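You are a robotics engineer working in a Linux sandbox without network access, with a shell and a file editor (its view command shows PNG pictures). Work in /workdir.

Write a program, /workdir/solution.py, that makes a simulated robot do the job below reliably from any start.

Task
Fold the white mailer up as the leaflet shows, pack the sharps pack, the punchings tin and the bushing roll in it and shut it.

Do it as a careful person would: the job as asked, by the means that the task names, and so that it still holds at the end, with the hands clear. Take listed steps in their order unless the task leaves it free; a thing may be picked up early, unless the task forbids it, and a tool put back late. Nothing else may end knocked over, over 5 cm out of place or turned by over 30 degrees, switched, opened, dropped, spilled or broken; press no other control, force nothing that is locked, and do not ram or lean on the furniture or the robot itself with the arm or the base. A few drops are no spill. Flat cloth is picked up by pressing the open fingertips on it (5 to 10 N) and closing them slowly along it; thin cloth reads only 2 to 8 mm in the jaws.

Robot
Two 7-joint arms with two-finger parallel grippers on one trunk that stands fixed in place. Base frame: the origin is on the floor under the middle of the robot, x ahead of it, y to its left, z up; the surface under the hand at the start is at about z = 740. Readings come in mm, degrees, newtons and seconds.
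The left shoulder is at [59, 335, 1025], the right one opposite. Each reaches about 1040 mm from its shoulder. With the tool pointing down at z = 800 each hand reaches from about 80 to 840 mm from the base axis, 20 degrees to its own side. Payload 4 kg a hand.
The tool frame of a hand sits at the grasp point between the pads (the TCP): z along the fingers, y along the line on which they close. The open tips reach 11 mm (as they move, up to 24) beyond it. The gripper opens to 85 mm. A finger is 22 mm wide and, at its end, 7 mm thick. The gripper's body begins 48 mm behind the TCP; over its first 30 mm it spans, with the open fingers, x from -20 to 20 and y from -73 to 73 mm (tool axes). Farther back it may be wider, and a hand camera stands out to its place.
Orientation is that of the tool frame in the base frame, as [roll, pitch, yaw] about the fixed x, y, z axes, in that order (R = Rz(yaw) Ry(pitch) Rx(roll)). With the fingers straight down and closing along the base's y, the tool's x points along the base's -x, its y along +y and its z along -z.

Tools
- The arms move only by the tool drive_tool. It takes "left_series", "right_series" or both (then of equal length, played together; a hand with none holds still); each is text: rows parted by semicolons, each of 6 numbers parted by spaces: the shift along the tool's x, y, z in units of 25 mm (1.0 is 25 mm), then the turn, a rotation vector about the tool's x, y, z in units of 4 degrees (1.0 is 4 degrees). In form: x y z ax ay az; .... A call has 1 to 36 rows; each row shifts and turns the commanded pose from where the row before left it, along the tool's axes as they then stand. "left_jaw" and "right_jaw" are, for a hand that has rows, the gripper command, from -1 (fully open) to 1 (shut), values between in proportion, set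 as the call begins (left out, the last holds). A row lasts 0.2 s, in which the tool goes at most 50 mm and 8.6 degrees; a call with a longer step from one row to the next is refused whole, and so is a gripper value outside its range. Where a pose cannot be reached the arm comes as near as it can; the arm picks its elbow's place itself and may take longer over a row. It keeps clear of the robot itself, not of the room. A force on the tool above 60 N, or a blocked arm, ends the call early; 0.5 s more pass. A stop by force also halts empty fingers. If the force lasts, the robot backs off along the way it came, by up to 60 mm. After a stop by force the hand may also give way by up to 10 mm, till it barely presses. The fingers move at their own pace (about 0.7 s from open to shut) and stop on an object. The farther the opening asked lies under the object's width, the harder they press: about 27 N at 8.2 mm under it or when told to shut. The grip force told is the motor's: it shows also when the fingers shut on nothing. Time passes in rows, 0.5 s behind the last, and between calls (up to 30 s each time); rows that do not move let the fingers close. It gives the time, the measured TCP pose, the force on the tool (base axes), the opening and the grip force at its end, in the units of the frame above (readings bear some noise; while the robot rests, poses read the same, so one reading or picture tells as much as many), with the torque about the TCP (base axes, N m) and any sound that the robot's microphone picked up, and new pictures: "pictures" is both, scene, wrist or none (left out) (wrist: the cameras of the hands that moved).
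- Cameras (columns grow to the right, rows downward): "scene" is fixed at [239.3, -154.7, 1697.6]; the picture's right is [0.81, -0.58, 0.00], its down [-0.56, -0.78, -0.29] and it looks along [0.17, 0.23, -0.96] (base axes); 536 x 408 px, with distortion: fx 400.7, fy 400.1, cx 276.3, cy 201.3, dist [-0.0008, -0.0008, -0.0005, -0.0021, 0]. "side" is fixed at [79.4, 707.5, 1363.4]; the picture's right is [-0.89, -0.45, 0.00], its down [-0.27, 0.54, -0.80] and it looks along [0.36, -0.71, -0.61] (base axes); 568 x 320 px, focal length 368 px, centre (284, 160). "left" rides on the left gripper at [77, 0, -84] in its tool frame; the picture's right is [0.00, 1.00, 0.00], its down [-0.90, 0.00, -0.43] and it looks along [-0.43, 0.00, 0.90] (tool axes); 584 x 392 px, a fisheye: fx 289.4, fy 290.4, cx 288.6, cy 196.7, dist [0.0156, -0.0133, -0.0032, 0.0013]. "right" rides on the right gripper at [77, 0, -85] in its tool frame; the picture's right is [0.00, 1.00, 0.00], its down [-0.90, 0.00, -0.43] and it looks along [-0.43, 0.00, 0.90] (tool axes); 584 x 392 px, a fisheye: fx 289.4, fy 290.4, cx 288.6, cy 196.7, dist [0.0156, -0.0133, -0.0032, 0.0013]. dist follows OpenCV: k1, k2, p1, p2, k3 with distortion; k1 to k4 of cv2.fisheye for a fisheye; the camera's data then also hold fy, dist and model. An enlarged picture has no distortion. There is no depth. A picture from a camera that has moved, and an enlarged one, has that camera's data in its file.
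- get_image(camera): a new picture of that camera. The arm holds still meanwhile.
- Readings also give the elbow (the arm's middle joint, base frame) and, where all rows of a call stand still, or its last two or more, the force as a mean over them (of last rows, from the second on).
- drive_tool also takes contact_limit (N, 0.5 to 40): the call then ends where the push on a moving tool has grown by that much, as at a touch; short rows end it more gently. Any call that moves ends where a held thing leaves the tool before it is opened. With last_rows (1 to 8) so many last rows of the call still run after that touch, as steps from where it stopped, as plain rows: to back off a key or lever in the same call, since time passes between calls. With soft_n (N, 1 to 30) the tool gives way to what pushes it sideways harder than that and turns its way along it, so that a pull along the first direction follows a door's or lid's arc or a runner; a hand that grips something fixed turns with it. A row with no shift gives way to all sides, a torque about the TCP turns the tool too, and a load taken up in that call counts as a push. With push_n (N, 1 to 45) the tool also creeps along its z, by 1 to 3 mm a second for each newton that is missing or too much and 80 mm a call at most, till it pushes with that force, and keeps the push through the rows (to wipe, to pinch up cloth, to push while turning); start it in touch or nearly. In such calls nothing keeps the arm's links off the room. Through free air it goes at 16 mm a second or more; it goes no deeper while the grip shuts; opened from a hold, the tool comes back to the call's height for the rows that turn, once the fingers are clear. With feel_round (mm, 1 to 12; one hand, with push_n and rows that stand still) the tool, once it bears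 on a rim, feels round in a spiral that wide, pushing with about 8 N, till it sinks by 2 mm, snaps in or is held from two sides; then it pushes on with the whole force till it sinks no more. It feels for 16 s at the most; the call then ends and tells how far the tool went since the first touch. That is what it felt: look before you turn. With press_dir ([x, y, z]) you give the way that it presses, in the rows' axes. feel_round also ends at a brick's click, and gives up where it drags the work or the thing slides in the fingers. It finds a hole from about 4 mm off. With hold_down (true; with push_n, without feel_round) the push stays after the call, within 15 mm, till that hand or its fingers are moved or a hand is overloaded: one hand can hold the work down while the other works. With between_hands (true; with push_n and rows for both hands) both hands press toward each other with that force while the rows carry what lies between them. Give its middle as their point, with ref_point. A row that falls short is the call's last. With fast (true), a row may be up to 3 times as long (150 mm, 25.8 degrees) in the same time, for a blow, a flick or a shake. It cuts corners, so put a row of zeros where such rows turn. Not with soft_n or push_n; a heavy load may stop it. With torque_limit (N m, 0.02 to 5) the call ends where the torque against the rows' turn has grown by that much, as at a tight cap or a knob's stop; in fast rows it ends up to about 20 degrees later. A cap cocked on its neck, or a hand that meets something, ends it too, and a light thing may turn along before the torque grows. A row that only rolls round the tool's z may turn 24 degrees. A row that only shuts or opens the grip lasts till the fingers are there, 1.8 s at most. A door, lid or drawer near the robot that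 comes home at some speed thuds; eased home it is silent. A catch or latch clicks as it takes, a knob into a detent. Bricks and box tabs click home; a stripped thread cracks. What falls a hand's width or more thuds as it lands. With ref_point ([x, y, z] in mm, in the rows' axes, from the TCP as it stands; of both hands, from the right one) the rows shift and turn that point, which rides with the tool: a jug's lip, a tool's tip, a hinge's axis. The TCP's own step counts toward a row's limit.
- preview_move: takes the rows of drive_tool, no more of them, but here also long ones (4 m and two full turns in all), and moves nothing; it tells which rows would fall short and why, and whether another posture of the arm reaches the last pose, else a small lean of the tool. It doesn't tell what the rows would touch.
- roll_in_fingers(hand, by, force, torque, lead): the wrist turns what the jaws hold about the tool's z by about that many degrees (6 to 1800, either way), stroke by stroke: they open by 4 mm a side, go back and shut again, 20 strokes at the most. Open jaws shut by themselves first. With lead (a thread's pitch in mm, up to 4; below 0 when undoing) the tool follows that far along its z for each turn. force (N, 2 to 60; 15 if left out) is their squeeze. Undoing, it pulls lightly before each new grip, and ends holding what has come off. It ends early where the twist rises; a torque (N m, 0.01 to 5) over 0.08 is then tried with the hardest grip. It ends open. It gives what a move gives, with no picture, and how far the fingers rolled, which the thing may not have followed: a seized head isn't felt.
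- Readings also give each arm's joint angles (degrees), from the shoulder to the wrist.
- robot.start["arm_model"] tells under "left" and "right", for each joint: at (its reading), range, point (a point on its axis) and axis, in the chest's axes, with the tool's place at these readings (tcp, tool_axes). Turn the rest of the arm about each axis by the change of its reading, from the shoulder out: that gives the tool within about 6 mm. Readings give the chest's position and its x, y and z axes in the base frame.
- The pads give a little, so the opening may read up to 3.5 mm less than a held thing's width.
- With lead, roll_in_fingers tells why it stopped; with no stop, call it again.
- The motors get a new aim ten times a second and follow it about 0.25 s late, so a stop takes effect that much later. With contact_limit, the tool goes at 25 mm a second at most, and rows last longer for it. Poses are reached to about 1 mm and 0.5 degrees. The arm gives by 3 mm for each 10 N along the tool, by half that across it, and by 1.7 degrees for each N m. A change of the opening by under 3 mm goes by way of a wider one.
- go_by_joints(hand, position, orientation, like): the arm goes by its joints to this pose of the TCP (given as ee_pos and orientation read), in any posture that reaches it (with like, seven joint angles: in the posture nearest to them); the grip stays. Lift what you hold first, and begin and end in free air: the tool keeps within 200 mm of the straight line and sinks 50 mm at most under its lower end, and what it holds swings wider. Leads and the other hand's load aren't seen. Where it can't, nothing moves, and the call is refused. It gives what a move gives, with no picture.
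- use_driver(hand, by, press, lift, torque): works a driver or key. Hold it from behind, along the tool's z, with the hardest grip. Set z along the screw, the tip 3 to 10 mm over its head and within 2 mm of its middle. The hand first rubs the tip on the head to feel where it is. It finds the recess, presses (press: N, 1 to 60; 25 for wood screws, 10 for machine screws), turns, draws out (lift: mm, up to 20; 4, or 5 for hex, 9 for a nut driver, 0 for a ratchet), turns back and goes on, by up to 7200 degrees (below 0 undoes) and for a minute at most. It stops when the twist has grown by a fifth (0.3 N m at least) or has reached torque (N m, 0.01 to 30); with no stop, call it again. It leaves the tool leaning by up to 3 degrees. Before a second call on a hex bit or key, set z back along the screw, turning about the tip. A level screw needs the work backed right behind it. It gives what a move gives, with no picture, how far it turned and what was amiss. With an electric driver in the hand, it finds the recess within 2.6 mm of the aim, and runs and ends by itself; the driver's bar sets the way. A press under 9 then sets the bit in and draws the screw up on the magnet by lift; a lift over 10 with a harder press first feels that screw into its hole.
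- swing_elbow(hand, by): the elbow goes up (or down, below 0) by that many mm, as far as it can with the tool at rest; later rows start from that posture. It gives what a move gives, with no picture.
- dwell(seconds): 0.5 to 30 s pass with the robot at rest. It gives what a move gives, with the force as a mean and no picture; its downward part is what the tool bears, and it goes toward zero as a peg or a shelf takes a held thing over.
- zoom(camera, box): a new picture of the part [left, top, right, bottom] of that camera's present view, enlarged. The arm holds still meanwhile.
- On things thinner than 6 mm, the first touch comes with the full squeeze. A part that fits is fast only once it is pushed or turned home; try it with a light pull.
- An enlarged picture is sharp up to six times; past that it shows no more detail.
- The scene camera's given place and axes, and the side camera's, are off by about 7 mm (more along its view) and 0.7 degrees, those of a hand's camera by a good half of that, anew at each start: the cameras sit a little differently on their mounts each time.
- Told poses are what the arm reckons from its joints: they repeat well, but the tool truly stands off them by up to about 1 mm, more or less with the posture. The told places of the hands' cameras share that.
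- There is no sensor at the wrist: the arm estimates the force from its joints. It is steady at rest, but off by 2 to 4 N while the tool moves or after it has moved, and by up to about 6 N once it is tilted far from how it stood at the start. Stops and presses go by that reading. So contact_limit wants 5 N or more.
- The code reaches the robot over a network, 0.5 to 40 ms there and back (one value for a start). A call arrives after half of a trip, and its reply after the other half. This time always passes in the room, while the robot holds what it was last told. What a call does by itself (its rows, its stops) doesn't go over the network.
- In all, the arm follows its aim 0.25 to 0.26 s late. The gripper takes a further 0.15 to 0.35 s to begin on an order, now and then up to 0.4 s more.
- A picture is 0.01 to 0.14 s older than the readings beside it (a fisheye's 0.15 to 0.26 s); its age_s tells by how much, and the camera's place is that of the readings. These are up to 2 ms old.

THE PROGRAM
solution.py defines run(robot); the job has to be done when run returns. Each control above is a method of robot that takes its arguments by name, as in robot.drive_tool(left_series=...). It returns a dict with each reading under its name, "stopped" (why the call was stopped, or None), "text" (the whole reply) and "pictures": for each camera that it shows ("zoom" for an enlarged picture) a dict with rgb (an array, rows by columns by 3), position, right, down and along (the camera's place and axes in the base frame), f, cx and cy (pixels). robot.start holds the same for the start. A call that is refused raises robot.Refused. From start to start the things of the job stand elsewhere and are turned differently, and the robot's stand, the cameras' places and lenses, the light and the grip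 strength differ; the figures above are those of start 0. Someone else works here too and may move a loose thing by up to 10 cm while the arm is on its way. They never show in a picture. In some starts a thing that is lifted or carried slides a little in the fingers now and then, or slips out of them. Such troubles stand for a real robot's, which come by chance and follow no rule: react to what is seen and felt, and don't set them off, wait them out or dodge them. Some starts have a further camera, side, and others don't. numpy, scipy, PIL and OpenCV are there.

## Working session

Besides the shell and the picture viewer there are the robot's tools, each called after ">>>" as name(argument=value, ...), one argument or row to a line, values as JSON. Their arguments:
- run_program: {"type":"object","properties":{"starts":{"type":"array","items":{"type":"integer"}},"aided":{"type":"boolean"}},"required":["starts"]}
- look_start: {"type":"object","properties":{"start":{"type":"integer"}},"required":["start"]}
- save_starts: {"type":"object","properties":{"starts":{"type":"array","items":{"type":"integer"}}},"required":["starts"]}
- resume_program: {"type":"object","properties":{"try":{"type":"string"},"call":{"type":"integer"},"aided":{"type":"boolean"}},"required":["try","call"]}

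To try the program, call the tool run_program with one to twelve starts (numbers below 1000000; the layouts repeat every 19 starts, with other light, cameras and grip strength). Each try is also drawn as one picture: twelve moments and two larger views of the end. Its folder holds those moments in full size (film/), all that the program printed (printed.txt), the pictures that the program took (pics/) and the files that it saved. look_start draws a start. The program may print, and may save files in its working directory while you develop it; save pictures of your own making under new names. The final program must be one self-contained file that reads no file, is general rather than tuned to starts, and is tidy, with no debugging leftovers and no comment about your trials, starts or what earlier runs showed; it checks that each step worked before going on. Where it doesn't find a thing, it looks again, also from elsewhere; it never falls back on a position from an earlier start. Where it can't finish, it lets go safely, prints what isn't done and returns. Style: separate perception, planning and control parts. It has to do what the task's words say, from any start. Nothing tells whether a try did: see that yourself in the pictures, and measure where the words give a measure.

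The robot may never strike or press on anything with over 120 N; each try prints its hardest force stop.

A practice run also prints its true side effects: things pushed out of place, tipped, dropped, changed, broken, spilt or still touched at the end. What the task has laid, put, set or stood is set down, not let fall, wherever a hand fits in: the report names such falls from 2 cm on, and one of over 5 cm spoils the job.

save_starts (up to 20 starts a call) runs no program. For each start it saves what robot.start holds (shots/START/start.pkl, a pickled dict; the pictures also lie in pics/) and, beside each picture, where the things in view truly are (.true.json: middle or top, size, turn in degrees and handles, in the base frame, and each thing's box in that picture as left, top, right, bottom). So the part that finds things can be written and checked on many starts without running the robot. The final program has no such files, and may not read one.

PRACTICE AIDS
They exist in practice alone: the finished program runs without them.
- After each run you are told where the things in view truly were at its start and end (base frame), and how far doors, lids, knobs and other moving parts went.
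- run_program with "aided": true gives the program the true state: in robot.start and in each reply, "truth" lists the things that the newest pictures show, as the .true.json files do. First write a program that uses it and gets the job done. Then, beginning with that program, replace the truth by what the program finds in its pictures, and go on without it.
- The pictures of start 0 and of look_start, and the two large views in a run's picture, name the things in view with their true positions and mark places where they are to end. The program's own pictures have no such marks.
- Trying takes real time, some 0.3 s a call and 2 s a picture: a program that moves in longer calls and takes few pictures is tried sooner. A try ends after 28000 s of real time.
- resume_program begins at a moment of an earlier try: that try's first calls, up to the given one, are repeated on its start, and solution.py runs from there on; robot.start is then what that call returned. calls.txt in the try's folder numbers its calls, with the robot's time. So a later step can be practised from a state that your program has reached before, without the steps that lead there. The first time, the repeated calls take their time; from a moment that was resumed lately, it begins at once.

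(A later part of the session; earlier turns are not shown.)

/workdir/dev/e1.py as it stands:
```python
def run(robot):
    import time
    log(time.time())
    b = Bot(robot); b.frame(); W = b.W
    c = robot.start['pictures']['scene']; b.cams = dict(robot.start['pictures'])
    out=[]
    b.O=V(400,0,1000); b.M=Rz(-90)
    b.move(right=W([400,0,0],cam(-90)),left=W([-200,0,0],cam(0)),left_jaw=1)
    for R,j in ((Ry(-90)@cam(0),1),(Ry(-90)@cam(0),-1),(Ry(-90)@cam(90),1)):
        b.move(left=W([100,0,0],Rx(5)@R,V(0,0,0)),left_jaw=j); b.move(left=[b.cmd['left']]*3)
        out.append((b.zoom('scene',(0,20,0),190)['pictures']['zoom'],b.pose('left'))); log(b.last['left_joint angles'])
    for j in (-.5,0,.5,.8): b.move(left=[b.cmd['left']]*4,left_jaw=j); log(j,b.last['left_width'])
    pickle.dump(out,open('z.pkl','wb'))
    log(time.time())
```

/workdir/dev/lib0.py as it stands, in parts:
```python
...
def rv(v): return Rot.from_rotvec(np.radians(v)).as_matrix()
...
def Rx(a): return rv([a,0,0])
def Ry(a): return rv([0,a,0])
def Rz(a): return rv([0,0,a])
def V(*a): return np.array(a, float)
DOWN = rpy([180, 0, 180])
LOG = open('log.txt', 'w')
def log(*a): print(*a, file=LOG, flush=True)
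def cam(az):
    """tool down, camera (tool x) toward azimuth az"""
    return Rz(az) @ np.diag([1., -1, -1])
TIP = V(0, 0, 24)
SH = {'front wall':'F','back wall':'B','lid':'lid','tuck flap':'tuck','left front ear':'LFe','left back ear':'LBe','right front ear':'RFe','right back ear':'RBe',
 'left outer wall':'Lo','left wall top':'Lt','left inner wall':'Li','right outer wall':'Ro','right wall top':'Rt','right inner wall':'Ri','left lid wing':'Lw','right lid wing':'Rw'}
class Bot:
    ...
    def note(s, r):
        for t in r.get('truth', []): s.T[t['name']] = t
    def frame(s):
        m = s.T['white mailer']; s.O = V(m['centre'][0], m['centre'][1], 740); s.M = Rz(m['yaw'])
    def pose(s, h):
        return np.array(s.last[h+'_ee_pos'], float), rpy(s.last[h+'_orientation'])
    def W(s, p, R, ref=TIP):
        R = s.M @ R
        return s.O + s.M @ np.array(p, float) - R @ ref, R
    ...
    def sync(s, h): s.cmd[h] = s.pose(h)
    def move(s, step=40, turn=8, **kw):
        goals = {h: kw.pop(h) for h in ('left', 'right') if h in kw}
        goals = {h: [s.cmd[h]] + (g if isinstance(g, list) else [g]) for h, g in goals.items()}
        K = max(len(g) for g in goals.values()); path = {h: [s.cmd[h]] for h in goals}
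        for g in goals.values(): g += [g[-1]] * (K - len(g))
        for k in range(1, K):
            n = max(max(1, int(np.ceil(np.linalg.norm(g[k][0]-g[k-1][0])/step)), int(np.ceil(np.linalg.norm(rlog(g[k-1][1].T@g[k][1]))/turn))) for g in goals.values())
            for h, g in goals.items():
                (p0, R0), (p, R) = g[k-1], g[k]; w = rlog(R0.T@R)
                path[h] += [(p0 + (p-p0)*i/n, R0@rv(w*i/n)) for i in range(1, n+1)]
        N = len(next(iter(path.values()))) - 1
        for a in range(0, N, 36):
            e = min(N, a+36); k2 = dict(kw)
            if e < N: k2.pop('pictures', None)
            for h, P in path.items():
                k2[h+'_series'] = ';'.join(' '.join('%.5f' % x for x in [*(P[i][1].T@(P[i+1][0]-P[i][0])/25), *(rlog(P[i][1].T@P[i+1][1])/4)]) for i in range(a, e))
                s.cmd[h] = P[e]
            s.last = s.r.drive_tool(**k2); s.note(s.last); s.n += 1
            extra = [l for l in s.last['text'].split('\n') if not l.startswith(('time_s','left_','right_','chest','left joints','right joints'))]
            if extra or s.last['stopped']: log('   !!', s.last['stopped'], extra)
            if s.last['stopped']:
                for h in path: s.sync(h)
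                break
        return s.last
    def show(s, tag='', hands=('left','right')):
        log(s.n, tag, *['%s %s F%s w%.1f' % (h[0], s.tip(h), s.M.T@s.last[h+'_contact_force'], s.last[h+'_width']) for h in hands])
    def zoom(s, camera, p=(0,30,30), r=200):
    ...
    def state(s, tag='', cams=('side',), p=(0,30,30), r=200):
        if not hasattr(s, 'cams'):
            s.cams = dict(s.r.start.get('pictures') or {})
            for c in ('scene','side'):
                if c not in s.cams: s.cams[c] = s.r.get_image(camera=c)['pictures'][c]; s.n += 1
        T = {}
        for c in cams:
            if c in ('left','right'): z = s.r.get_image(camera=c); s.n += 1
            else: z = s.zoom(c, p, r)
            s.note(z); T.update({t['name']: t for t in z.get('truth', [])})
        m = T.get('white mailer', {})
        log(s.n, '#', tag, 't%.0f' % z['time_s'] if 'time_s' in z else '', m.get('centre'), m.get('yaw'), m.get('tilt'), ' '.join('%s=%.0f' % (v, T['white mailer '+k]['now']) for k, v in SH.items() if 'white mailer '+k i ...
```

View /workdir/dev/v.png

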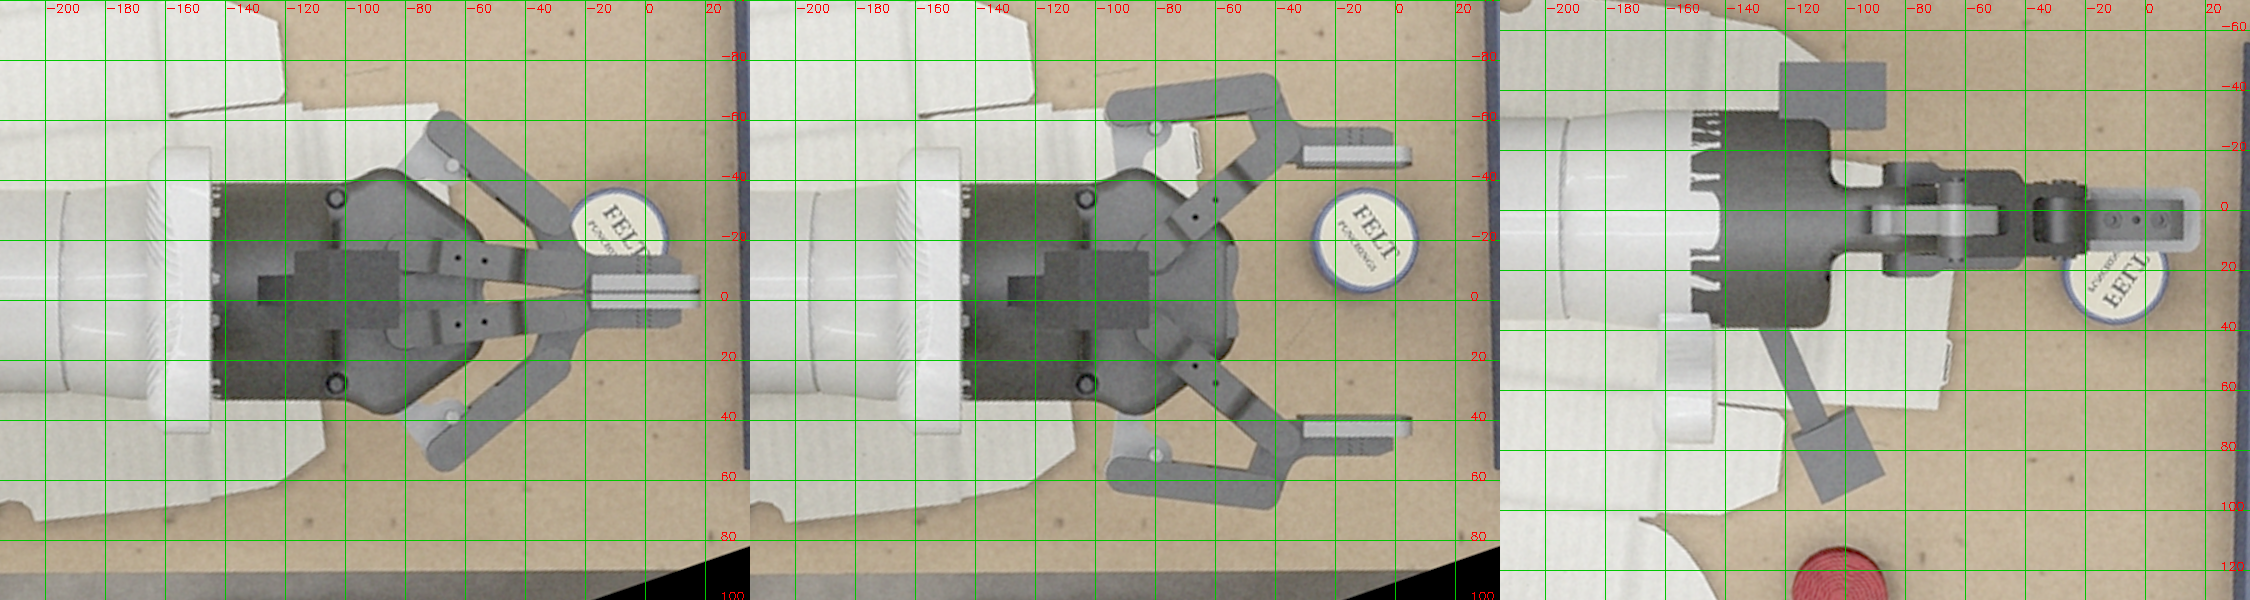

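```bash
cd /workdir; cat > dev/geo.py <<'EOF'
import numpy as np
def _sym(half): return half + [(-x, y) for x, y in half[::-1]]
def _ysym(half): return half + [(x, -y) for x, y in half[::-1]]
PAN = {  # name: parent, hinge point, axis, outline
 'floor': (None, (0,0), (1,0), _sym([(93.2,-59),(93.2,59)])),
 'front wall': ('floor', (0,-59), (-1,0), _sym([(90,-116.8),(90,-59)])),
 'back wall': ('floor', (0,59), (1,0), _sym([(90,59),(90,117)])),
 'lid': ('back wall', (0,117), (1,0), _sym([(82.2,117),(82.2,231.7)])),
 'tuck flap': ('lid', (0,231.7), (1,0), _sym([(77,231.7),(77,261),(75.3,269.3),(70.6,276.4),(63.5,281.1),(55,282.8)])),
}
for n, s in (('right', 1), ('left', -1)):
    m = lambda P, t=1: [(s*x, t*y) for x, y in P]
    ear = [(90,62.4),(140.3,62.4),(144,66),(144,99.1),(119,112.6),(90,114.7)]
    PAN[n+' front ear'] = ('front wall', (s*90,0), (0,-s), m(ear,-1))
    PAN[n+' back ear'] = ('back wall', (s*90,0), (0,-s), m(ear))
    PAN[n+' lid wing'] = ('lid', (s*82.2,0), (0,-s), m([(82.2,119.6),(89,120.8),(97.5,125.1),(106,133.1),(116.5,147.1),(130,167.9),(130,207.1),(82.2,224.3)]))
    PAN[n+' outer wall'] = ('floor', (s*93.2,0), (0,-s), m(_ysym([(93.2,59),(96.7,60.4),(151.2,60.4)])))
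    PAN[n+' wall top'] = (n+' outer wall', (s*151.2,0), (0,-s), m(_ysym([(151.2,56.1),(158.1,56)])))
    PAN[n+' inner wall'] = (n+' wall top', (s*158.1,0), (0,-s), m(_ysym([(158.1,56),(212.4,52.9)])))
EOF
cat > dev/mock.py <<'EOF'
"""Local stand-in: my own MuJoCo model of the blank and two floating grippers (no arms)."""
import numpy as np, mujoco, cv2, copy, pickle
from scipy.spatial.transform import Rotation as Rot
from scipy.spatial import ConvexHull
from geo import PAN
T=1.4
def prism(P,lo,hi,ax):
    return np.array([np.insert(np.array(p,float),ax,h) for p in P for h in (lo,hi)])
def box(x0,x1,y0,y1,z0,z1): return prism([(x0,y0),(x1,y0),(x1,y1),(x0,y1)],z0,z1,2)
def cyl(r,z0,z1,n=14): return prism([(r*np.cos(a),r*np.sin(a)) for a in np.arange(n)*2*np.pi/n],z0,z1,2)
def drop(w): return 57.2-np.sqrt(57.5**2-(w/2-5.7)**2)
LEN={'front wall':180,'back wall':180,'lid':164,'tuck flap':154,'ear':52,'wing':105,'outer wall':118,'wall top':112,'inner wall':112}
def f(v): return ' '.join('%.6g'%x for x in np.ravel(v))
class Refused(Exception): pass
class Mock:
    Refused=Refused
    def __init__(s,pos=(420,100),yaw=-90,mu_f=0.9,mu_c=0.4,mu_t=0.36,kk=1.8e-3,items=((450,-180,20),(350,-170,0),(560,-150,0))):
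        s.shapes=[]; A=[]
        def G(body,v,col,extra,isbox=False):
            n='g%d'%len(s.shapes); s.shapes.append((body,v,col))
            if isbox: return f'<geom name="{n}" type="box" pos="{f((v.max(0)+v.min(0))/2e3)}" size="{f((v.max(0)-v.min(0))/2e3)}" {extra}/>'
            A.append(f'<mesh name="{n}" vertex="{f(v/1e3)}"/>'); return f'<geom name="{n}" type="mesh" mesh="{n}" {extra}/>'
        def panel(n):
            par,h,ax,P=PAN[n]
            if par is None: x=f'<body name="{n}" pos="{pos[0]/1e3} {pos[1]/1e3} 0.7414" euler="0 0 {yaw}"><freejoint/>'
            else:
                k=kk*[v for q,v in LEN.items() if n.endswith(q)][0]
                x=f'<body name="{n}"><joint name="{n}" pos="{h[0]/1e3} {h[1]/1e3} 0" axis="{ax[0]} {ax[1]} 0" stiffness="{k}" damping="{k*0.03}" armature="2e-5"/>'
            col=(235,235,235) if 'wall' not in n else (200,230,255)
            if 'ear' in n: col=(170,255,170)
            if 'inner' in n: col=(150,200,255)
            if 'wing' in n or 'tuck' in n: col=(255,210,210)
            x+=G(n,prism(P,-T,T,2),col,f'density="170" friction="{mu_c}" contype="1" conaffinity="1"',len(P)==4 and 'inner' not in n)
            return x+''.join(panel(c) for c in PAN if PAN[c][0]==n)+'</body>'
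        X=panel('floor')
        for h,ct in (('left',2),('right',4)):
            e=f'mass="0.01" friction="{mu_f}" priority="1" contype="{ct}" conaffinity="{7-ct}"'; col=(90,90,200) if h=='right' else (200,120,70)
            X+=f'<body name="{h}" gravcomp="1" pos="0.5 {0.21 if h=="left" else -0.21} 1.02" quat="0 0 1 0"><freejoint/><inertial pos="0 0 0" mass="1" diaginertia=".01 .01 .01"/>'
            for v in (cyl(37,-145,-99),prism([(-40,-99),(40,-99),(40,-76),(20,-48),(-20,-48),(-40,-76)],-15,15,0),cyl(40,-340,-145),box(30,75,-47,47,-160,-140),box(63,95,-13,13,-115,-82),box(-52,-30,-12,12,-116,-81),box(35,70,-5,5,-123,-103)): X+=G(h,v,col,e)
            for sg in (1,-1):
                b=f'{h}{sg}'; M=np.array([1,sg,1])
                X+=f'<body name="{b}" gravcomp="1"><joint name="{b}y" type="slide" axis="0 {sg} 0" armature="1" damping="100" range="0 0.043"/><joint name="{b}z" type="slide" axis="0 0 -1" armature="1"/>'
                X+=G(b,box(-11,11,0,7,-13.5,24)*M,(60,60,60),e,True)
                X+=G(b,np.vstack([prism([(7,18),(10,18),(12,10)],-7,7,0),prism([(2,-14),(2,-26),(26,-33),(31,-27),(29,-22)],-13.5,13.5,0)])*M,col,e)+'</body>'
                X+=f'<body name="{b}k" gravcomp="1"><joint name="{b}k" pos="0 {sg*.0132} -0.0775" axis="{-sg} 0 0" armature="0.003"/>'+G(b+'k',prism([(7,-82),(19,-82),(13.5,-16),(1.5,-16)],-18,18,0)*M,col,e)+'</body>'
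                X+=f'<body name="{b}c" gravcomp="1"><joint name="{b}cy" type="slide" axis="0 {sg} 0" armature=".3"/><joint name="{b}cz" type="slide" axis="0 0 -1" armature=".3"/><joint name="{b}c" pos="0 {sg*.0255} -0.0268" axis="{-sg} 0 0" armature="0.003"/>'+G(b+'c',prism([(27,-21),(20,-28),(53,-69),(60,-67),(61,-61)],-11,11,0)*M,col,e)+'</body>'
            X+='</body>'
        E=''
        w=np.linspace(0,85,20); pz=f(np.r_[np.polyfit(w/2e3,drop(w)/1e3,3)[::-1],0])
        for h in ('left','right'):
            E+=f'<joint joint1="{h}-1y" joint2="{h}1y"/>'
            for sg in (1,-1):
                b=f'{h}{sg}'
                E+=f'<joint joint1="{b}z" joint2="{b}y" polycoef="{pz}"/><joint joint1="{b}cz" joint2="{b}y" polycoef="{pz}"/><joint joint1="{b}cy" joint2="{b}y"/><joint joint1="{b}k" joint2="{b}y" polycoef="0 18.3 0 0 0"/><joint joint1="{b}c" joint2="{b}y" polycoef="0 13 0 0 0"/>'
        for n,sg in (('right',1),('left',-1)): E+=f'<connect name="{n}" site1="{n}tab" site2="{n}slot" active="false"/>'
        for n,sg in (('right',1),('left',-1)):
            X=X.replace(f'<body name="{n} inner wall">',f'<body name="{n} inner wall"><site name="{n}tab" pos="{sg*.2155} 0 0"/>').replace('<freejoint/>',f'<freejoint/><site name="{n}slot" pos="{sg*.0863} 0 0.0006"/>',1)
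        for (n,v,col),p in zip((('sharps pack',box(-52,52,-19,19,-8.5,8.5),(40,100,40)),('punchings tin',cyl(24,-9,9,24),(160,60,40)),('bushing roll',cyl(22,-8,8,24),(30,30,180))),items):
            X+=f'<body name="{n}" pos="{p[0]/1e3} {p[1]/1e3} 0.749" euler="0 0 {p[2]}"><freejoint/>'+G(n,v,col,'mass="0.03" friction="0.5"',n[0]=='s')+'</body>'
        s.m=m=mujoco.MjModel.from_xml_string(f'<mujoco><option timestep="0.001" integrator="implicitfast" cone="elliptic" impratio="10" noslip_iterations="2"/><default><geom solref="0.003 1" solimp="0.98 0.999 0.0005"/><equality solref="0.004 1" solimp="0.98 0.999 0.0005"/></default><asset>{"".join(A)}</asset><worldbody><geom name="table" type="plane" size="2 2 .1" pos="0 0 .74" friction="{mu_t}" priority="2"/>{X}</worldbody><equality>{E}</equality></mujoco>')
        s.d=d=mujoco.MjData(m); s.names=[n for n in PAN if n!='floor']; s.q=np.array([m.joint(n).qposadr[0] for n in s.names])
        mujoco.mj_forward(m,d)
        s.cmd={h:s.pose(h) for h in ('left','right')}; s.jaw={h:85. for h in s.cmd}; s.aim={h:0. for h in s.cmd}; s.F={h:np.zeros(3) for h in s.cmd}; s.frames=[]; s.sounds=[]; s.touch={}; s.film=None
        s.faces=[]
        for b,v,col in s.shapes:
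            H=ConvexHull(v); s.faces.append((m.body(b).id,v,H.simplices,H.equations[:,:3],np.array(col)))
        s.play({h:[s.cmd[h]]*2 for h in s.cmd},1.0); s.start=s.reply()
    def save(s): return (np.r_[s.d.qpos],np.r_[s.d.qvel],np.r_[s.m.qpos_spring],np.r_[s.d.eq_active],copy.deepcopy((s.cmd,s.jaw,s.aim)),s.d.time)
    def load(s,z):
        s.d.qpos[:],s.d.qvel[:],s.m.qpos_spring[:],s.d.eq_active[:]=z[:4]; s.cmd,s.jaw,s.aim=copy.deepcopy(z[4]); s.d.time=z[5]; mujoco.mj_forward(s.m,s.d); s.start=s.reply()
    def pose(s,h): b=s.d.body(h); return b.xpos*1e3,b.xmat.reshape(3,3).copy()
    def play(s,path,dt,limit=None):
        m,d=s.m,s.d; n=len(path['left'])-1; K=int(round(dt/0.004)); e=np.zeros(3); F0={h:s.F[h].copy() for h in path}
        I={h:(m.body(h).id,m.body(h).dofadr[0],m.joint(h+'1y').qposadr[0],m.joint(h+'1y').dofadr[0]) for h in path}
        for i in range(n):
            seg={}
            for h,P in path.items():
                (p0,R0),(p1,R1)=P[i],P[i+1]; w=Rot.from_matrix(R0.T@R1).as_rotvec(); t=(np.arange(K)+1)/K
                seg[h]=((p0+t[:,None]*(p1-p0))/1e3,(Rot.from_matrix(R0)*Rot.from_rotvec(t[:,None]*w)).as_quat(scalar_first=True),(p1-p0)/1e3/dt,w/dt)
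            for k in range(K):
                for h,(P,Q,v,w) in seg.items():
                    b,a,jq,jd=I[h]; R=d.xmat[b].reshape(3,3); x=P[k]-d.xpos[b]; z=R[:,2]
                    F=1300*x+1700*(x@z)*z; s.F[h]=-F
                    mujoco.mju_subQuat(e,Q[k],d.xquat[b])
                    d.qfrc_applied[a:a+3]=F+90*(v-d.qvel[a:a+3]); d.qfrc_applied[a+3:a+6]=50*e+1.0*(w-d.qvel[a+3:a+6])
                    s.aim[h]+=min(.5,max(-.5,s.jaw[h]-s.aim[h])); d.qfrc_applied[jd]=min(54,max(-54,12*(s.aim[h]-2e3*d.qpos[jq])))
                mujoco.mj_step(m,d,4)
                if k%5==0:
                    th=np.degrees(d.qpos[s.q]); r=np.degrees(m.qpos_spring[s.q])
                    r=np.maximum(r,np.where(th>13,.55*(th-13),-99)); g=.64*(th-8.5); r=np.where((g>r)&(th>13),r+(g-r)*0.02/4,r)
                    r=np.minimum(r,th+s.back)
                    m.qpos_spring[s.q]=np.radians(r)
                    for h in path:
                        q=m.equality(h).id
                        if not d.eq_active[q] and np.linalg.norm(d.site(h+'tab').xpos-d.site(h+'slot').xpos)<.002: d.eq_active[q]=1; s.sounds.append('click')
                    for c in d.contact:
                        n1,n2=sorted(m.body(m.geom_bodyid[g]).name for g in c.geom)
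                        for u,v,g in ((n1,n2,0),(n2,n1,1)):
                            if u.startswith(('left','right')) and ' ' not in u and not u.endswith('1') or (u.endswith('1') and not any(m.geom_type[g]==6 and m.body(m.geom_bodyid[g]).name==u for g in c.geom)): s.touch[u+'/'+v]=1
                for h in path:
                    if np.linalg.norm(s.F[h])>60 or (limit and np.any(seg[h][2]) and np.linalg.norm(s.F[h]-F0[h])>limit):
                        s.cmd={h:(seg[h][0][k]*1e3,Rot.from_quat(seg[h][1][k],scalar_first=True).as_matrix()) for h in path}; return 'force' if not limit else 'contact'
            if s.film and (i+1)%s.film==0: s.snap('')
        s.cmd={h:P[-1] for h,P in path.items()}
    back=15
    def angles(s): return dict(zip(s.names,np.degrees(s.d.qpos[s.q])))
    def reply(s,stopped=None):
        r={'stopped':stopped,'time_s':s.d.time,'pictures':{},'text':'\n'.join(['time_s']+(['sound: click'] if s.sounds else [])+(['body touch '+', '.join(s.touch)] if s.touch else []))}; s.sounds=[]; s.touch={}
        for h in s.cmd:
            p,R=s.pose(h); r[h+'_ee_pos']=p; r[h+'_orientation']=Rot.from_matrix(R).as_euler('xyz',degrees=True); r[h+'_contact_force']=s.F[h].copy(); r[h+'_width']=2e3*s.d.joint(h+'1y').qpos[0]; r[h+'_joint angles']=[0]*7
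        tr=[{'name':'white mailer '+n,'now':a} for n,a in s.angles().items()]
        for n in ('floor','sharps pack','punchings tin','bushing roll'):
            p,R=s.pose(n); tr.append({'name':n.replace('floor','white mailer'),'centre':p.round(1).tolist(),'yaw':round(float(np.degrees(np.arctan2(R[1,0],R[0,0]))),1),'tilt':round(float(np.degrees(np.arccos(min(1,R[2,2])))))})
        r['truth']=tr; return r
    def drive_tool(s,contact_limit=None,pictures=None,**kw):
        path={}
        for h in s.cmd:
            if h+'_series' in kw:
                P=[s.cmd[h]]
                for row in kw[h+'_series'].split(';'):
                    v=np.array(row.split(),float); p,R=P[-1]; P.append((p+R@v[:3]*25,R@Rot.from_rotvec(v[3:]*4,degrees=True).as_matrix()))
                path[h]=P; n=len(P)
                if h+'_jaw' in kw: s.jaw[h]=42.5*(1-kw[h+'_jaw']) if kw[h+'_jaw']<1 else -5
        for h in s.cmd: path.setdefault(h,[s.cmd[h]]*n)
        st=s.play(path,0.2,contact_limit); fl,s.film=s.film,None
        if st=='force': s.cmd={h:s.pose(h) if np.linalg.norm(s.F[h])>59 else s.cmd[h] for h in s.cmd}
        s.play({h:[s.cmd[h]]*2 for h in s.cmd},0.5); s.film=fl; return s.reply(st)
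    def dwell(s,seconds): s.play({h:[s.cmd[h]]*2 for h in s.cmd},seconds); return s.reply()
    views=((-60,30),(0,3),(-90,3)); centre=(30,20,60); span=420
    def snap(s,tag):
        p,R=s.pose('floor'); yaw=np.arctan2(R[1,0],R[0,0]); M=Rot.from_rotvec([0,0,yaw]).as_matrix(); C=np.r_[p[:2],740]+M@s.centre; W,H=330,250; k=W/s.span; row=[]
        for az,el in s.views:
            a,e=np.radians([az,el]); n=M@[np.cos(a)*np.cos(e),np.sin(a)*np.cos(e),np.sin(e)]; u=M@[-np.sin(a),np.cos(a),0]; B=np.array([u,-np.cross(n,u),n])
            im=np.full((H,W,3),(120,150,170),np.uint8); Z=np.full((H,W),-1e9); ID=np.zeros((H,W),np.int32)
            if el<10: im[int(H/2+k*s.centre[2]):]=(70,100,120)
            for j,(b,v,tri,nr,col) in enumerate(s.faces):
                R=s.d.xmat[b].reshape(3,3); q=((v@R.T+s.d.xpos[b]*1e3-C)@B.T)*k+[W/2,H/2,0]; N=nr@R.T@B.T
                for t,nn in zip(tri,N):
                    if nn[2]<0.02: continue
                    P=q[t]; x0,y0=np.maximum(P.min(0)[:2].astype(int),0); x1,y1=np.minimum(P.max(0)[:2].astype(int)+2,[W,H])
                    if x1<=x0 or y1<=y0: continue
                    mk=np.zeros((y1-y0,x1-x0),np.uint8); cv2.fillConvexPoly(mk,((P[:,:2]-[x0,y0])*16).astype(np.int32),1,shift=4)
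                    yy,xx=np.nonzero(mk); yy+=y0; xx+=x0; z=np.clip(P[0,2]-(nn[0]*(xx-P[0,0])+nn[1]*(yy-P[0,1]))/nn[2],P[:,2].min(),P[:,2].max()); o=z>Z[yy,xx]
                    Z[yy[o],xx[o]]=z[o]; ID[yy[o],xx[o]]=j+1; im[yy[o],xx[o]]=col*(.55+.45*max(0,nn@[.3,-.5,.81]))
            im[(ID!=np.roll(ID,1,0))|(ID!=np.roll(ID,1,1))]//=3; row.append(im)
        cv2.putText(row[0],'%s %.0fs'%(tag,s.d.time),(3,14),0,.5,(0,0,0),1); s.frames.append(np.vstack(row))
    def sheet(s,fn,nc=6):
        F=list(s.frames); nc=min(nc,len(F))
        while len(F)%nc: F.append(F[0]*0)
        cv2.imwrite(fn,np.vstack([np.hstack(F[i:i+nc]) for i in range(0,len(F),nc)]))
EOF
python - <<'EOF'
s=open('/workdir/dev/lib0.py').read()
s=s.replace("""        if not hasattr(s, 'cams'):""","""        if hasattr(s.r, 'frames') and isinstance(s.r.frames, list):
            s.r.snap(tag); z = s.r.reply(); s.note(z); m = s.T['white mailer']
            log(s.n, '#', tag, 't%.0f' % z['time_s'], m['centre'], m['yaw'], m['tilt'], ' '.join('%s=%.0f' % (v, s.T['white mailer '+k]['now']) for k, v in SH.items() if abs(s.T['white mailer '+k]['now'])>1.5)); return
        if not hasattr(s, 'cams'):""").replace("if hasattr(s.r, 'frames') and isinstance(s.r.frames, list)","if type(s.r).__name__ == 'Mock'")
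s=s.replace("if 'white mailer '+k in T))","if 'white mailer '+k in T and abs(T['white mailer '+k]['now'])>1.5))")
open('/workdir/dev/lib0.py','w').write(s)
EOF
cat > dev/sim.py <<'EOF'
# usage: sim.py stage1 stage2 ... ; loads the snapshot saved after the stage before stage1
import sys,os,pickle,time; os.chdir('/workdir/dev'); sys.path.insert(0,'.')
from mock import Mock
g={}; exec(open('lib0.py').read().replace("LOG = open('log.txt', 'w')","import sys; LOG=sys.stdout")+open('st.py').read(),g)
args=[a for a in sys.argv[1:] if '=' not in a]; opt={a.split('=')[0]:eval(a.split('=')[1]) for a in sys.argv[1:] if '=' in a}
r=Mock(**{k:opt.pop(k) for k in ('mu_f','mu_c','mu_t','kk') if k in opt}); r.__dict__.update(opt); S=g['STAGES']; i=S.index(args[0])
if i: r.load(pickle.load(open(f'snap_{S[i-1]}.pkl','rb')))
b=g['Bot'](r); b.cmd=dict(r.cmd); b.frame(); t=time.time()
try:
    for a in args: g[a](b); pickle.dump(r.save(),open(f'snap_{a}.pkl','wb'))
finally:
    if r.frames: r.sheet('v.png')
print('took',round(time.time()-t))
EOF
cat > dev/st.py <<'EOF'
def cs(a): return np.cos(np.radians(a)), np.sin(np.radians(a))
def U(az): return V(*cs(az), 0)
def lean(phi, toward, az):
    """camera toward az, wrist leaning phi degrees toward azimuth `toward`"""
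    return rv(phi*U(toward+90)) @ cam(az)
def low(R):
    """tool point of the lowest part of the closed tips"""
    z = R[2]; return V(-11*np.clip(z[0]*20,-1,1), -7*np.clip(z[1]*20,-1,1), 24)
def hold(b, h, x, y, R, depth=14):
    b.move(**{h:[b.W([x,y,70],R,low(R)), b.W([x,y,8],R,low(R))], h+'_jaw':1})
    b.move(**{h:b.W([x,y,3-depth],R,low(R))}, step=6); b.show('hold',[h])
def edge_lift(b, h, hinge, out, L, top, R, ref, pre=9):
    u = U(out); P = lambda r,z: b.W(V(*hinge,0)+u*r+V(0,0,z), R, ref)
    b.move(**{h:[P(L+7,60),P(L+7,8)], h+'_jaw':1})
    b.move(**{h:[P(L+7,0),P(L-pre,0)]}, step=5); b.show('push',[h])
    b.move(**{h:[P((L-pre)*cs(a)[0],(L-pre/4)*cs(a)[1]) for a in range(4,top+1,4)]}); b.show('lifted',[h])
    b.move(**{h:[P(L+5,L*cs(top)[1])]}, step=15)
def wing(b):
    hold(b,'left',-30,40,lean(25,180,0))
    edge_lift(b,'right',(82.2,188),0,47.8,68,cam(180),V(11,0,24),pre=7); b.state('wing')
def back(b):
    b.frame(); W=b.W
    RL=lean(25,180,0); b.move(left=W([-30,40,30],RL))
    RL=lean(60,205,25); b.move(left=W([-60,-35,15],RL,low(RL))); b.move(left=W([-60,-35,-14],RL,low(RL)),step=8); b.show('hold')
    E=V(11,0,24)
    R=lean(62,15,195)
    b.move(right=[W([160,190,50],R,E),W([140,186,20.5],R,E)]); b.state('before')
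    b.move(right=[W([120,182,20.5],R,E),W([112,178,45],R,E)],step=8); b.state('under')
STAGES=['wing','back']
EOF
python dev/sim.py wing back "centre=(30,100,60)"
```

```text
2 hold l [-19.8  40.    7.3] F[-8.4  0.  36.9] w-1.3
4 push r [141.2 188.9   0.1] F[9.2 1.1 0.3] w-1.2
5 lifted r [111.9 188.6  44. ] F[4.4 0.7 3.9] w-1.2
6 # wing t15 [420.3, 98.0, 741.4] -89.6 0 Rw=32
9 hold l [-54.2 -32.3  12.3] F[-9.  -4.2 28. ] w-1.2 r [145.3 186.7  44.3] F[ 0. -0.  0.] w-1.2
10 # before t21 [421.1, 96.7, 741.4] -89.5 0 Rw=32
11 # under t23 [421.4, 96.3, 741.4] -89.4 0 B=5 lid=2 Rw=48
took 6
```

View /workdir/dev/v.png

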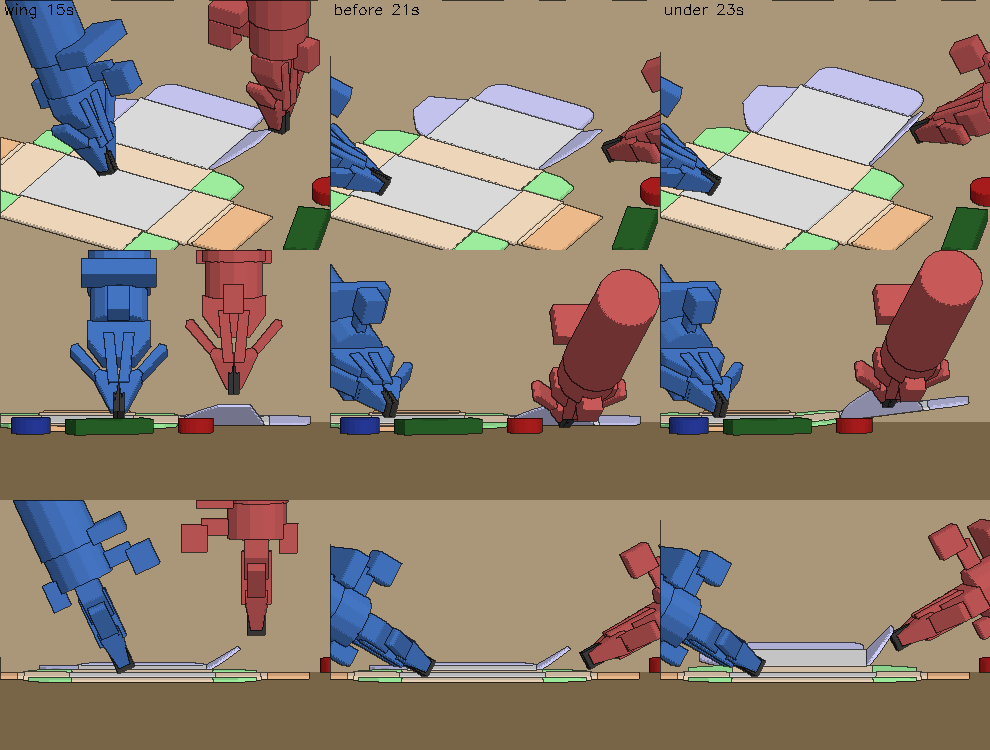

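```bash
cd /workdir; python - <<'EOF'
s=open('dev/st.py').read()
i=s.index("def wing(b):")
s=s[:i]+'''def about(pt, R, pose):
    pt = np.array(pt, float); return pt + R@(pose[0]-pt), R@pose[1]
def home(b):
    if type(b.r).__name__ != 'Mock':
        for h, s in (('left',1),('right',-1)):
            p, R = V(b.O[0], b.O[1]+s*190, 950), Rz(-90)@cam(90-90*s)
            b.last = b.r.go_by_joints(hand=h, position=list(p), orientation=list(Rot.from_matrix(R).as_euler('xyz', degrees=True)), like=[-10,30,-40,85,18,72,55]); b.sync(h); log(b.last[h+'_joint angles'])
def wing(b):
    hold(b,'left',-30,40,lean(25,180,0))
    b.state('held',('right',)); b.frame()
    edge_lift(b,'right',(82.2,188),0,47.8,76,cam(180),V(11,0,24),pre=8); b.state('wing',('right',))
def wing_pose(w, back=0, lid=0, off=0, beta=30):
    u = U(beta); R = np.column_stack([U(beta+90), V(0,0,-1), -u])
    P = (V(100,165,1.4)+u*off, R)
    P = about((82.2,0,1.4), Ry(-w), P); P = about((0,117,1.4), Rx(lid), P)
    return about((0,59,1.4), Rx(back), P)
def back(b):
    b.frame(); W=b.W
    RL=lean(25,180,0); b.move(left=W([-30,40,30],RL),right=W([170,200,70],cam(180)))
    RL=lean(50,210,30); b.move(left=W([-45,-30,10],RL,low(RL)),right=W(*wing_pose(48,off=45)),right_jaw=0.25)
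    b.move(left=W([-47,-31,-12],RL,low(RL)),step=8); b.show('hold'); b.state('before',('right',)); b.frame()
    b.move(right=W(*wing_pose(48,off=4)),step=15); b.show('in',['right'])
    b.move(right=[b.cmd['right']]*3,right_jaw=1); b.show('pinch',['right']); b.state('pinch',p=(80,170,30),r=120)
    K=lambda t: W(*wing_pose(np.interp(t,[0,20,90],[48,45,0]),t,np.interp(t,[90,138],[0,-20]),4))
    b.move(right=[K(t) for t in range(6,91,6)]); b.show('90'); b.state('90',('side','right'),p=(30,50,80))
    b.move(right=[K(t) for t in range(96,139,6)]); b.show('138'); b.state('138',('side','right'),p=(30,50,80))
    b.move(right=[K(t) for t in (144,150)]); b.r.dwell(seconds=8); b.show('150'); b.state('150',('side','right'),p=(30,50,80))
    b.move(right=[W(*wing_pose(0,t,-10,4)) for t in range(138,80,-8)])
    b.move(right=[b.cmd['right']]*2,right_jaw=0.25); b.move(right=W(*wing_pose(0,82,-10,60))); b.state('off',('side','right'),p=(30,50,80))
def front(b):
    b.frame(); W=b.W
    RL=lean(50,210,30); b.move(left=W([-45,-30,30],RL,low(RL)), right=W([220,20,170],lean(30,0,180)))
    RL=lean(22,180,0); b.move(left=W([-25,3,8],RL,low(RL)),right=[W([200,-130,120],cam(225)),W([40,-126,40],cam(-90))]); b.move(left=W([-28,3,-11],RL,low(RL)),step=6); b.show('hold'); b.state('f',('right',)); b.frame()
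    RR=lean(12,0,-90); E=V(-11,0,24); X=30
    P=lambda y,z,R=RR: W([X,y,z],R,E)
    b.move(right=[P(-124,8)]); b.move(right=[P(-124,1.4),P(-106,1.4)],step=5); b.show('push')
    b.move(right=[P(-59-47*cs(a)[0],1.4+55*cs(a)[1]) for a in range(4,65,4)]); b.show('lift'); b.state('lift',('right',)); b.frame()
    b.move(right=[P(-120,50),P(-120,14)],step=15)
    Q=lambda a,r=47: P(-59-r*cs(a)[0]-1.4*cs(a)[1],1.4+r*cs(a)[1]-1.4*cs(a)[0])
    b.move(right=[P(-59-53*cs(a)[0],58*cs(a)[1]-11) for a in range(27,91,9)]+[Q(a) for a in range(99,145,9)]); b.r.dwell(seconds=8); b.show('over'); b.state('over',('side','right'))
    b.move(right=[Q(a) for a in (120,100,80,70)]+[P(-100,70)]); b.state('off',('side','right'))
STAGES=['home','wing','back','front']
'''
open('dev/st.py','w').write(s)
EOF
cat > dev/real.py <<'EOF'
# usage: real.py [from=RUNDIR] stage...   builds solution.py
import sys,pickle,glob
a=sys.argv[1:]; src=open('/workdir/dev/lib0.py').read()+open('/workdir/dev/st.py').read(); fn=None
if a[0].startswith('from='):
    d,st=a.pop(0)[5:].split(':'); fn=glob.glob(f'/workdir/runs/{d}*/{st}.pkl')[0]; print('resume',fn.split('/')[3],'call',pickle.load(open(fn,'rb'))['n'])
src+=f'''
class Count:
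    def __init__(s, r): s._r=r; s.n=0; s.start=r.start; s.Refused=r.Refused
    def __getattr__(s, k):
        def f(**kw): s.n+=1; return getattr(s._r,k)(**kw)
        return f
def run(robot):
    c=Count(robot); b=Bot(c)
    if {fn!r}:
        z=pickle.load(open({fn!r},'rb')); c.n=z['n']; b.cmd=z['cmd']; b.T=z['T']; b.cams=z['cams']; b.last=z['last']
    else: b.cams=dict(robot.start['pictures'])
    b.frame()
    for st in {a!r}:
        globals()[st](b); log('==',st,c.n,'t',b.last['time_s'],[np.round(b.last[h+'_joint angles']).astype(int).tolist() for h in ('left','right')])
        pickle.dump(dict(n=c.n,cmd=b.cmd,T=b.T,cams=b.cams,last=b.last),open(st+'.pkl','wb'))
'''
open('/workdir/solution.py','w').write(src)
EOF
python dev/sim.py home wing back front "centre=(30,60,80)" "views=((-60,30),(0,3))"
```

```text
2 hold l [-19.8  40.    7.3] F[-8.4  0.  36.9] w-1.3
2 # held t6 [420.0, 99.8, 741.4] -90.0 0 
4 push r [140.7 189.2   0.1] F[9.9 1.5 0.3] w-1.2
5 lifted r [105.8 188.6  45.6] F[3.8 0.7 3.4] w-1.2
6 # wing t16 [420.3, 98.0, 741.4] -89.5 0 Rw=36
9 hold l [-39.4 -26.7  11.2] F[-7.4 -4.4 28.1] w-1.2 r [120.2 187.5  43.6] F[-0.  0. -0.] w31.9
9 # before t21 [420.4, 97.9, 741.4] -89.5 0 Rw=36
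10 in r [ 96.3 166.9  19. ] F[0.8 0.7 3.5] w31.8
11 pinch r [ 96.9 167.   17.3] F[1.  0.2 0.5] w2.7
11 # pinch t23 [420.7, 97.5, 741.4] -89.5 0 Rw=48
12 90 l [-38.4 -26.3  11.2] F[-5.  -3.1 27. ] w-1.2 r [104.5  62.3 109.2] F[2.6 4.1 0.4] w2.7
12 # 90 t26 [420.9, 96.9, 741.4] -89.5 0 B=87 lid=4
   !! None ['body touch left/tuck flap']
13 138 l [-38.  -27.   11.3] F[-4.3 -4.6 26.6] w-1.3 r [105.    1.6  93.4] F[ 6.4 10.4 13.9] w2.6
13 # 138 t29 [419.9, 96.4, 741.4] -90.0 0 B=124 lid=-6 tuck=-4
   !! None ['body touch left/tuck flap, right1k/right lid wing']
14 150 l [-37.8 -28.   11.4] F[-4.4 -6.5 26.6] w-1.3 r [105.1 -11.9  82.4] F[ 6.2 13.  19.3] w9.3
14 # 150 t37 [416.9, 97.2, 741.4] -90.9 0 B=140 lid=-24 tuck=-47 LBe=-5 RBe=-5 Rw=7
   !! None ['body touch left/tuck flap']
17 # off t42 [425.8, 98.3, 741.4] -90.8 0 B=81 lid=-10 tuck=-42 Rw=12
20 hold l [-15.5   3.    6.8] F[-4.4  0.  36.6] w-1.3 r [  40. -126.   40.] F[-0.  0.  0.] w31.9
20 # f t48 [426.4, 98.4, 741.4] -90.9 0 B=81 lid=-10 tuck=-42 Rw=12
22 push l [-15.1   2.8   6.8] F[-4.   0.6 36.4] w-1.3 r [  29.8 -127.     4.2] F[  0.5 -12.9   7.9] w31.9
23 lift l [-14.5   4.2   6.8] F[-3.1  2.3 36. ] w-1.3 r [ 30.8 -98.3  54. ] F[ 2.1 -9.9  9.5] w32.0
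23 # lift t54 [428.5, 97.6, 741.4] -90.2 0 F=59 B=81 lid=-10 tuck=-42 Rw=12
   !! None ['body touch left1c/front wall, left1/front wall']
25 over l [-14.9   2.8   6.8] F[-2.6  4.  35.9] w-1.6 r [ 29.7 -47.   42. ] F[  2.9 -18.5  34.8] w32.1
25 # over t67 [434.0, 98.8, 741.3] -91.1 0 F=123 B=81 lid=-10 tuck=-42 Rw=12
   !! None ['body touch left1/front wall, left1c/front wall']
26 # off t69 [433.7, 98.4, 741.4] -91.0 0 F=123 B=81 lid=-10 tuck=-42 Rw=12
took 18
```

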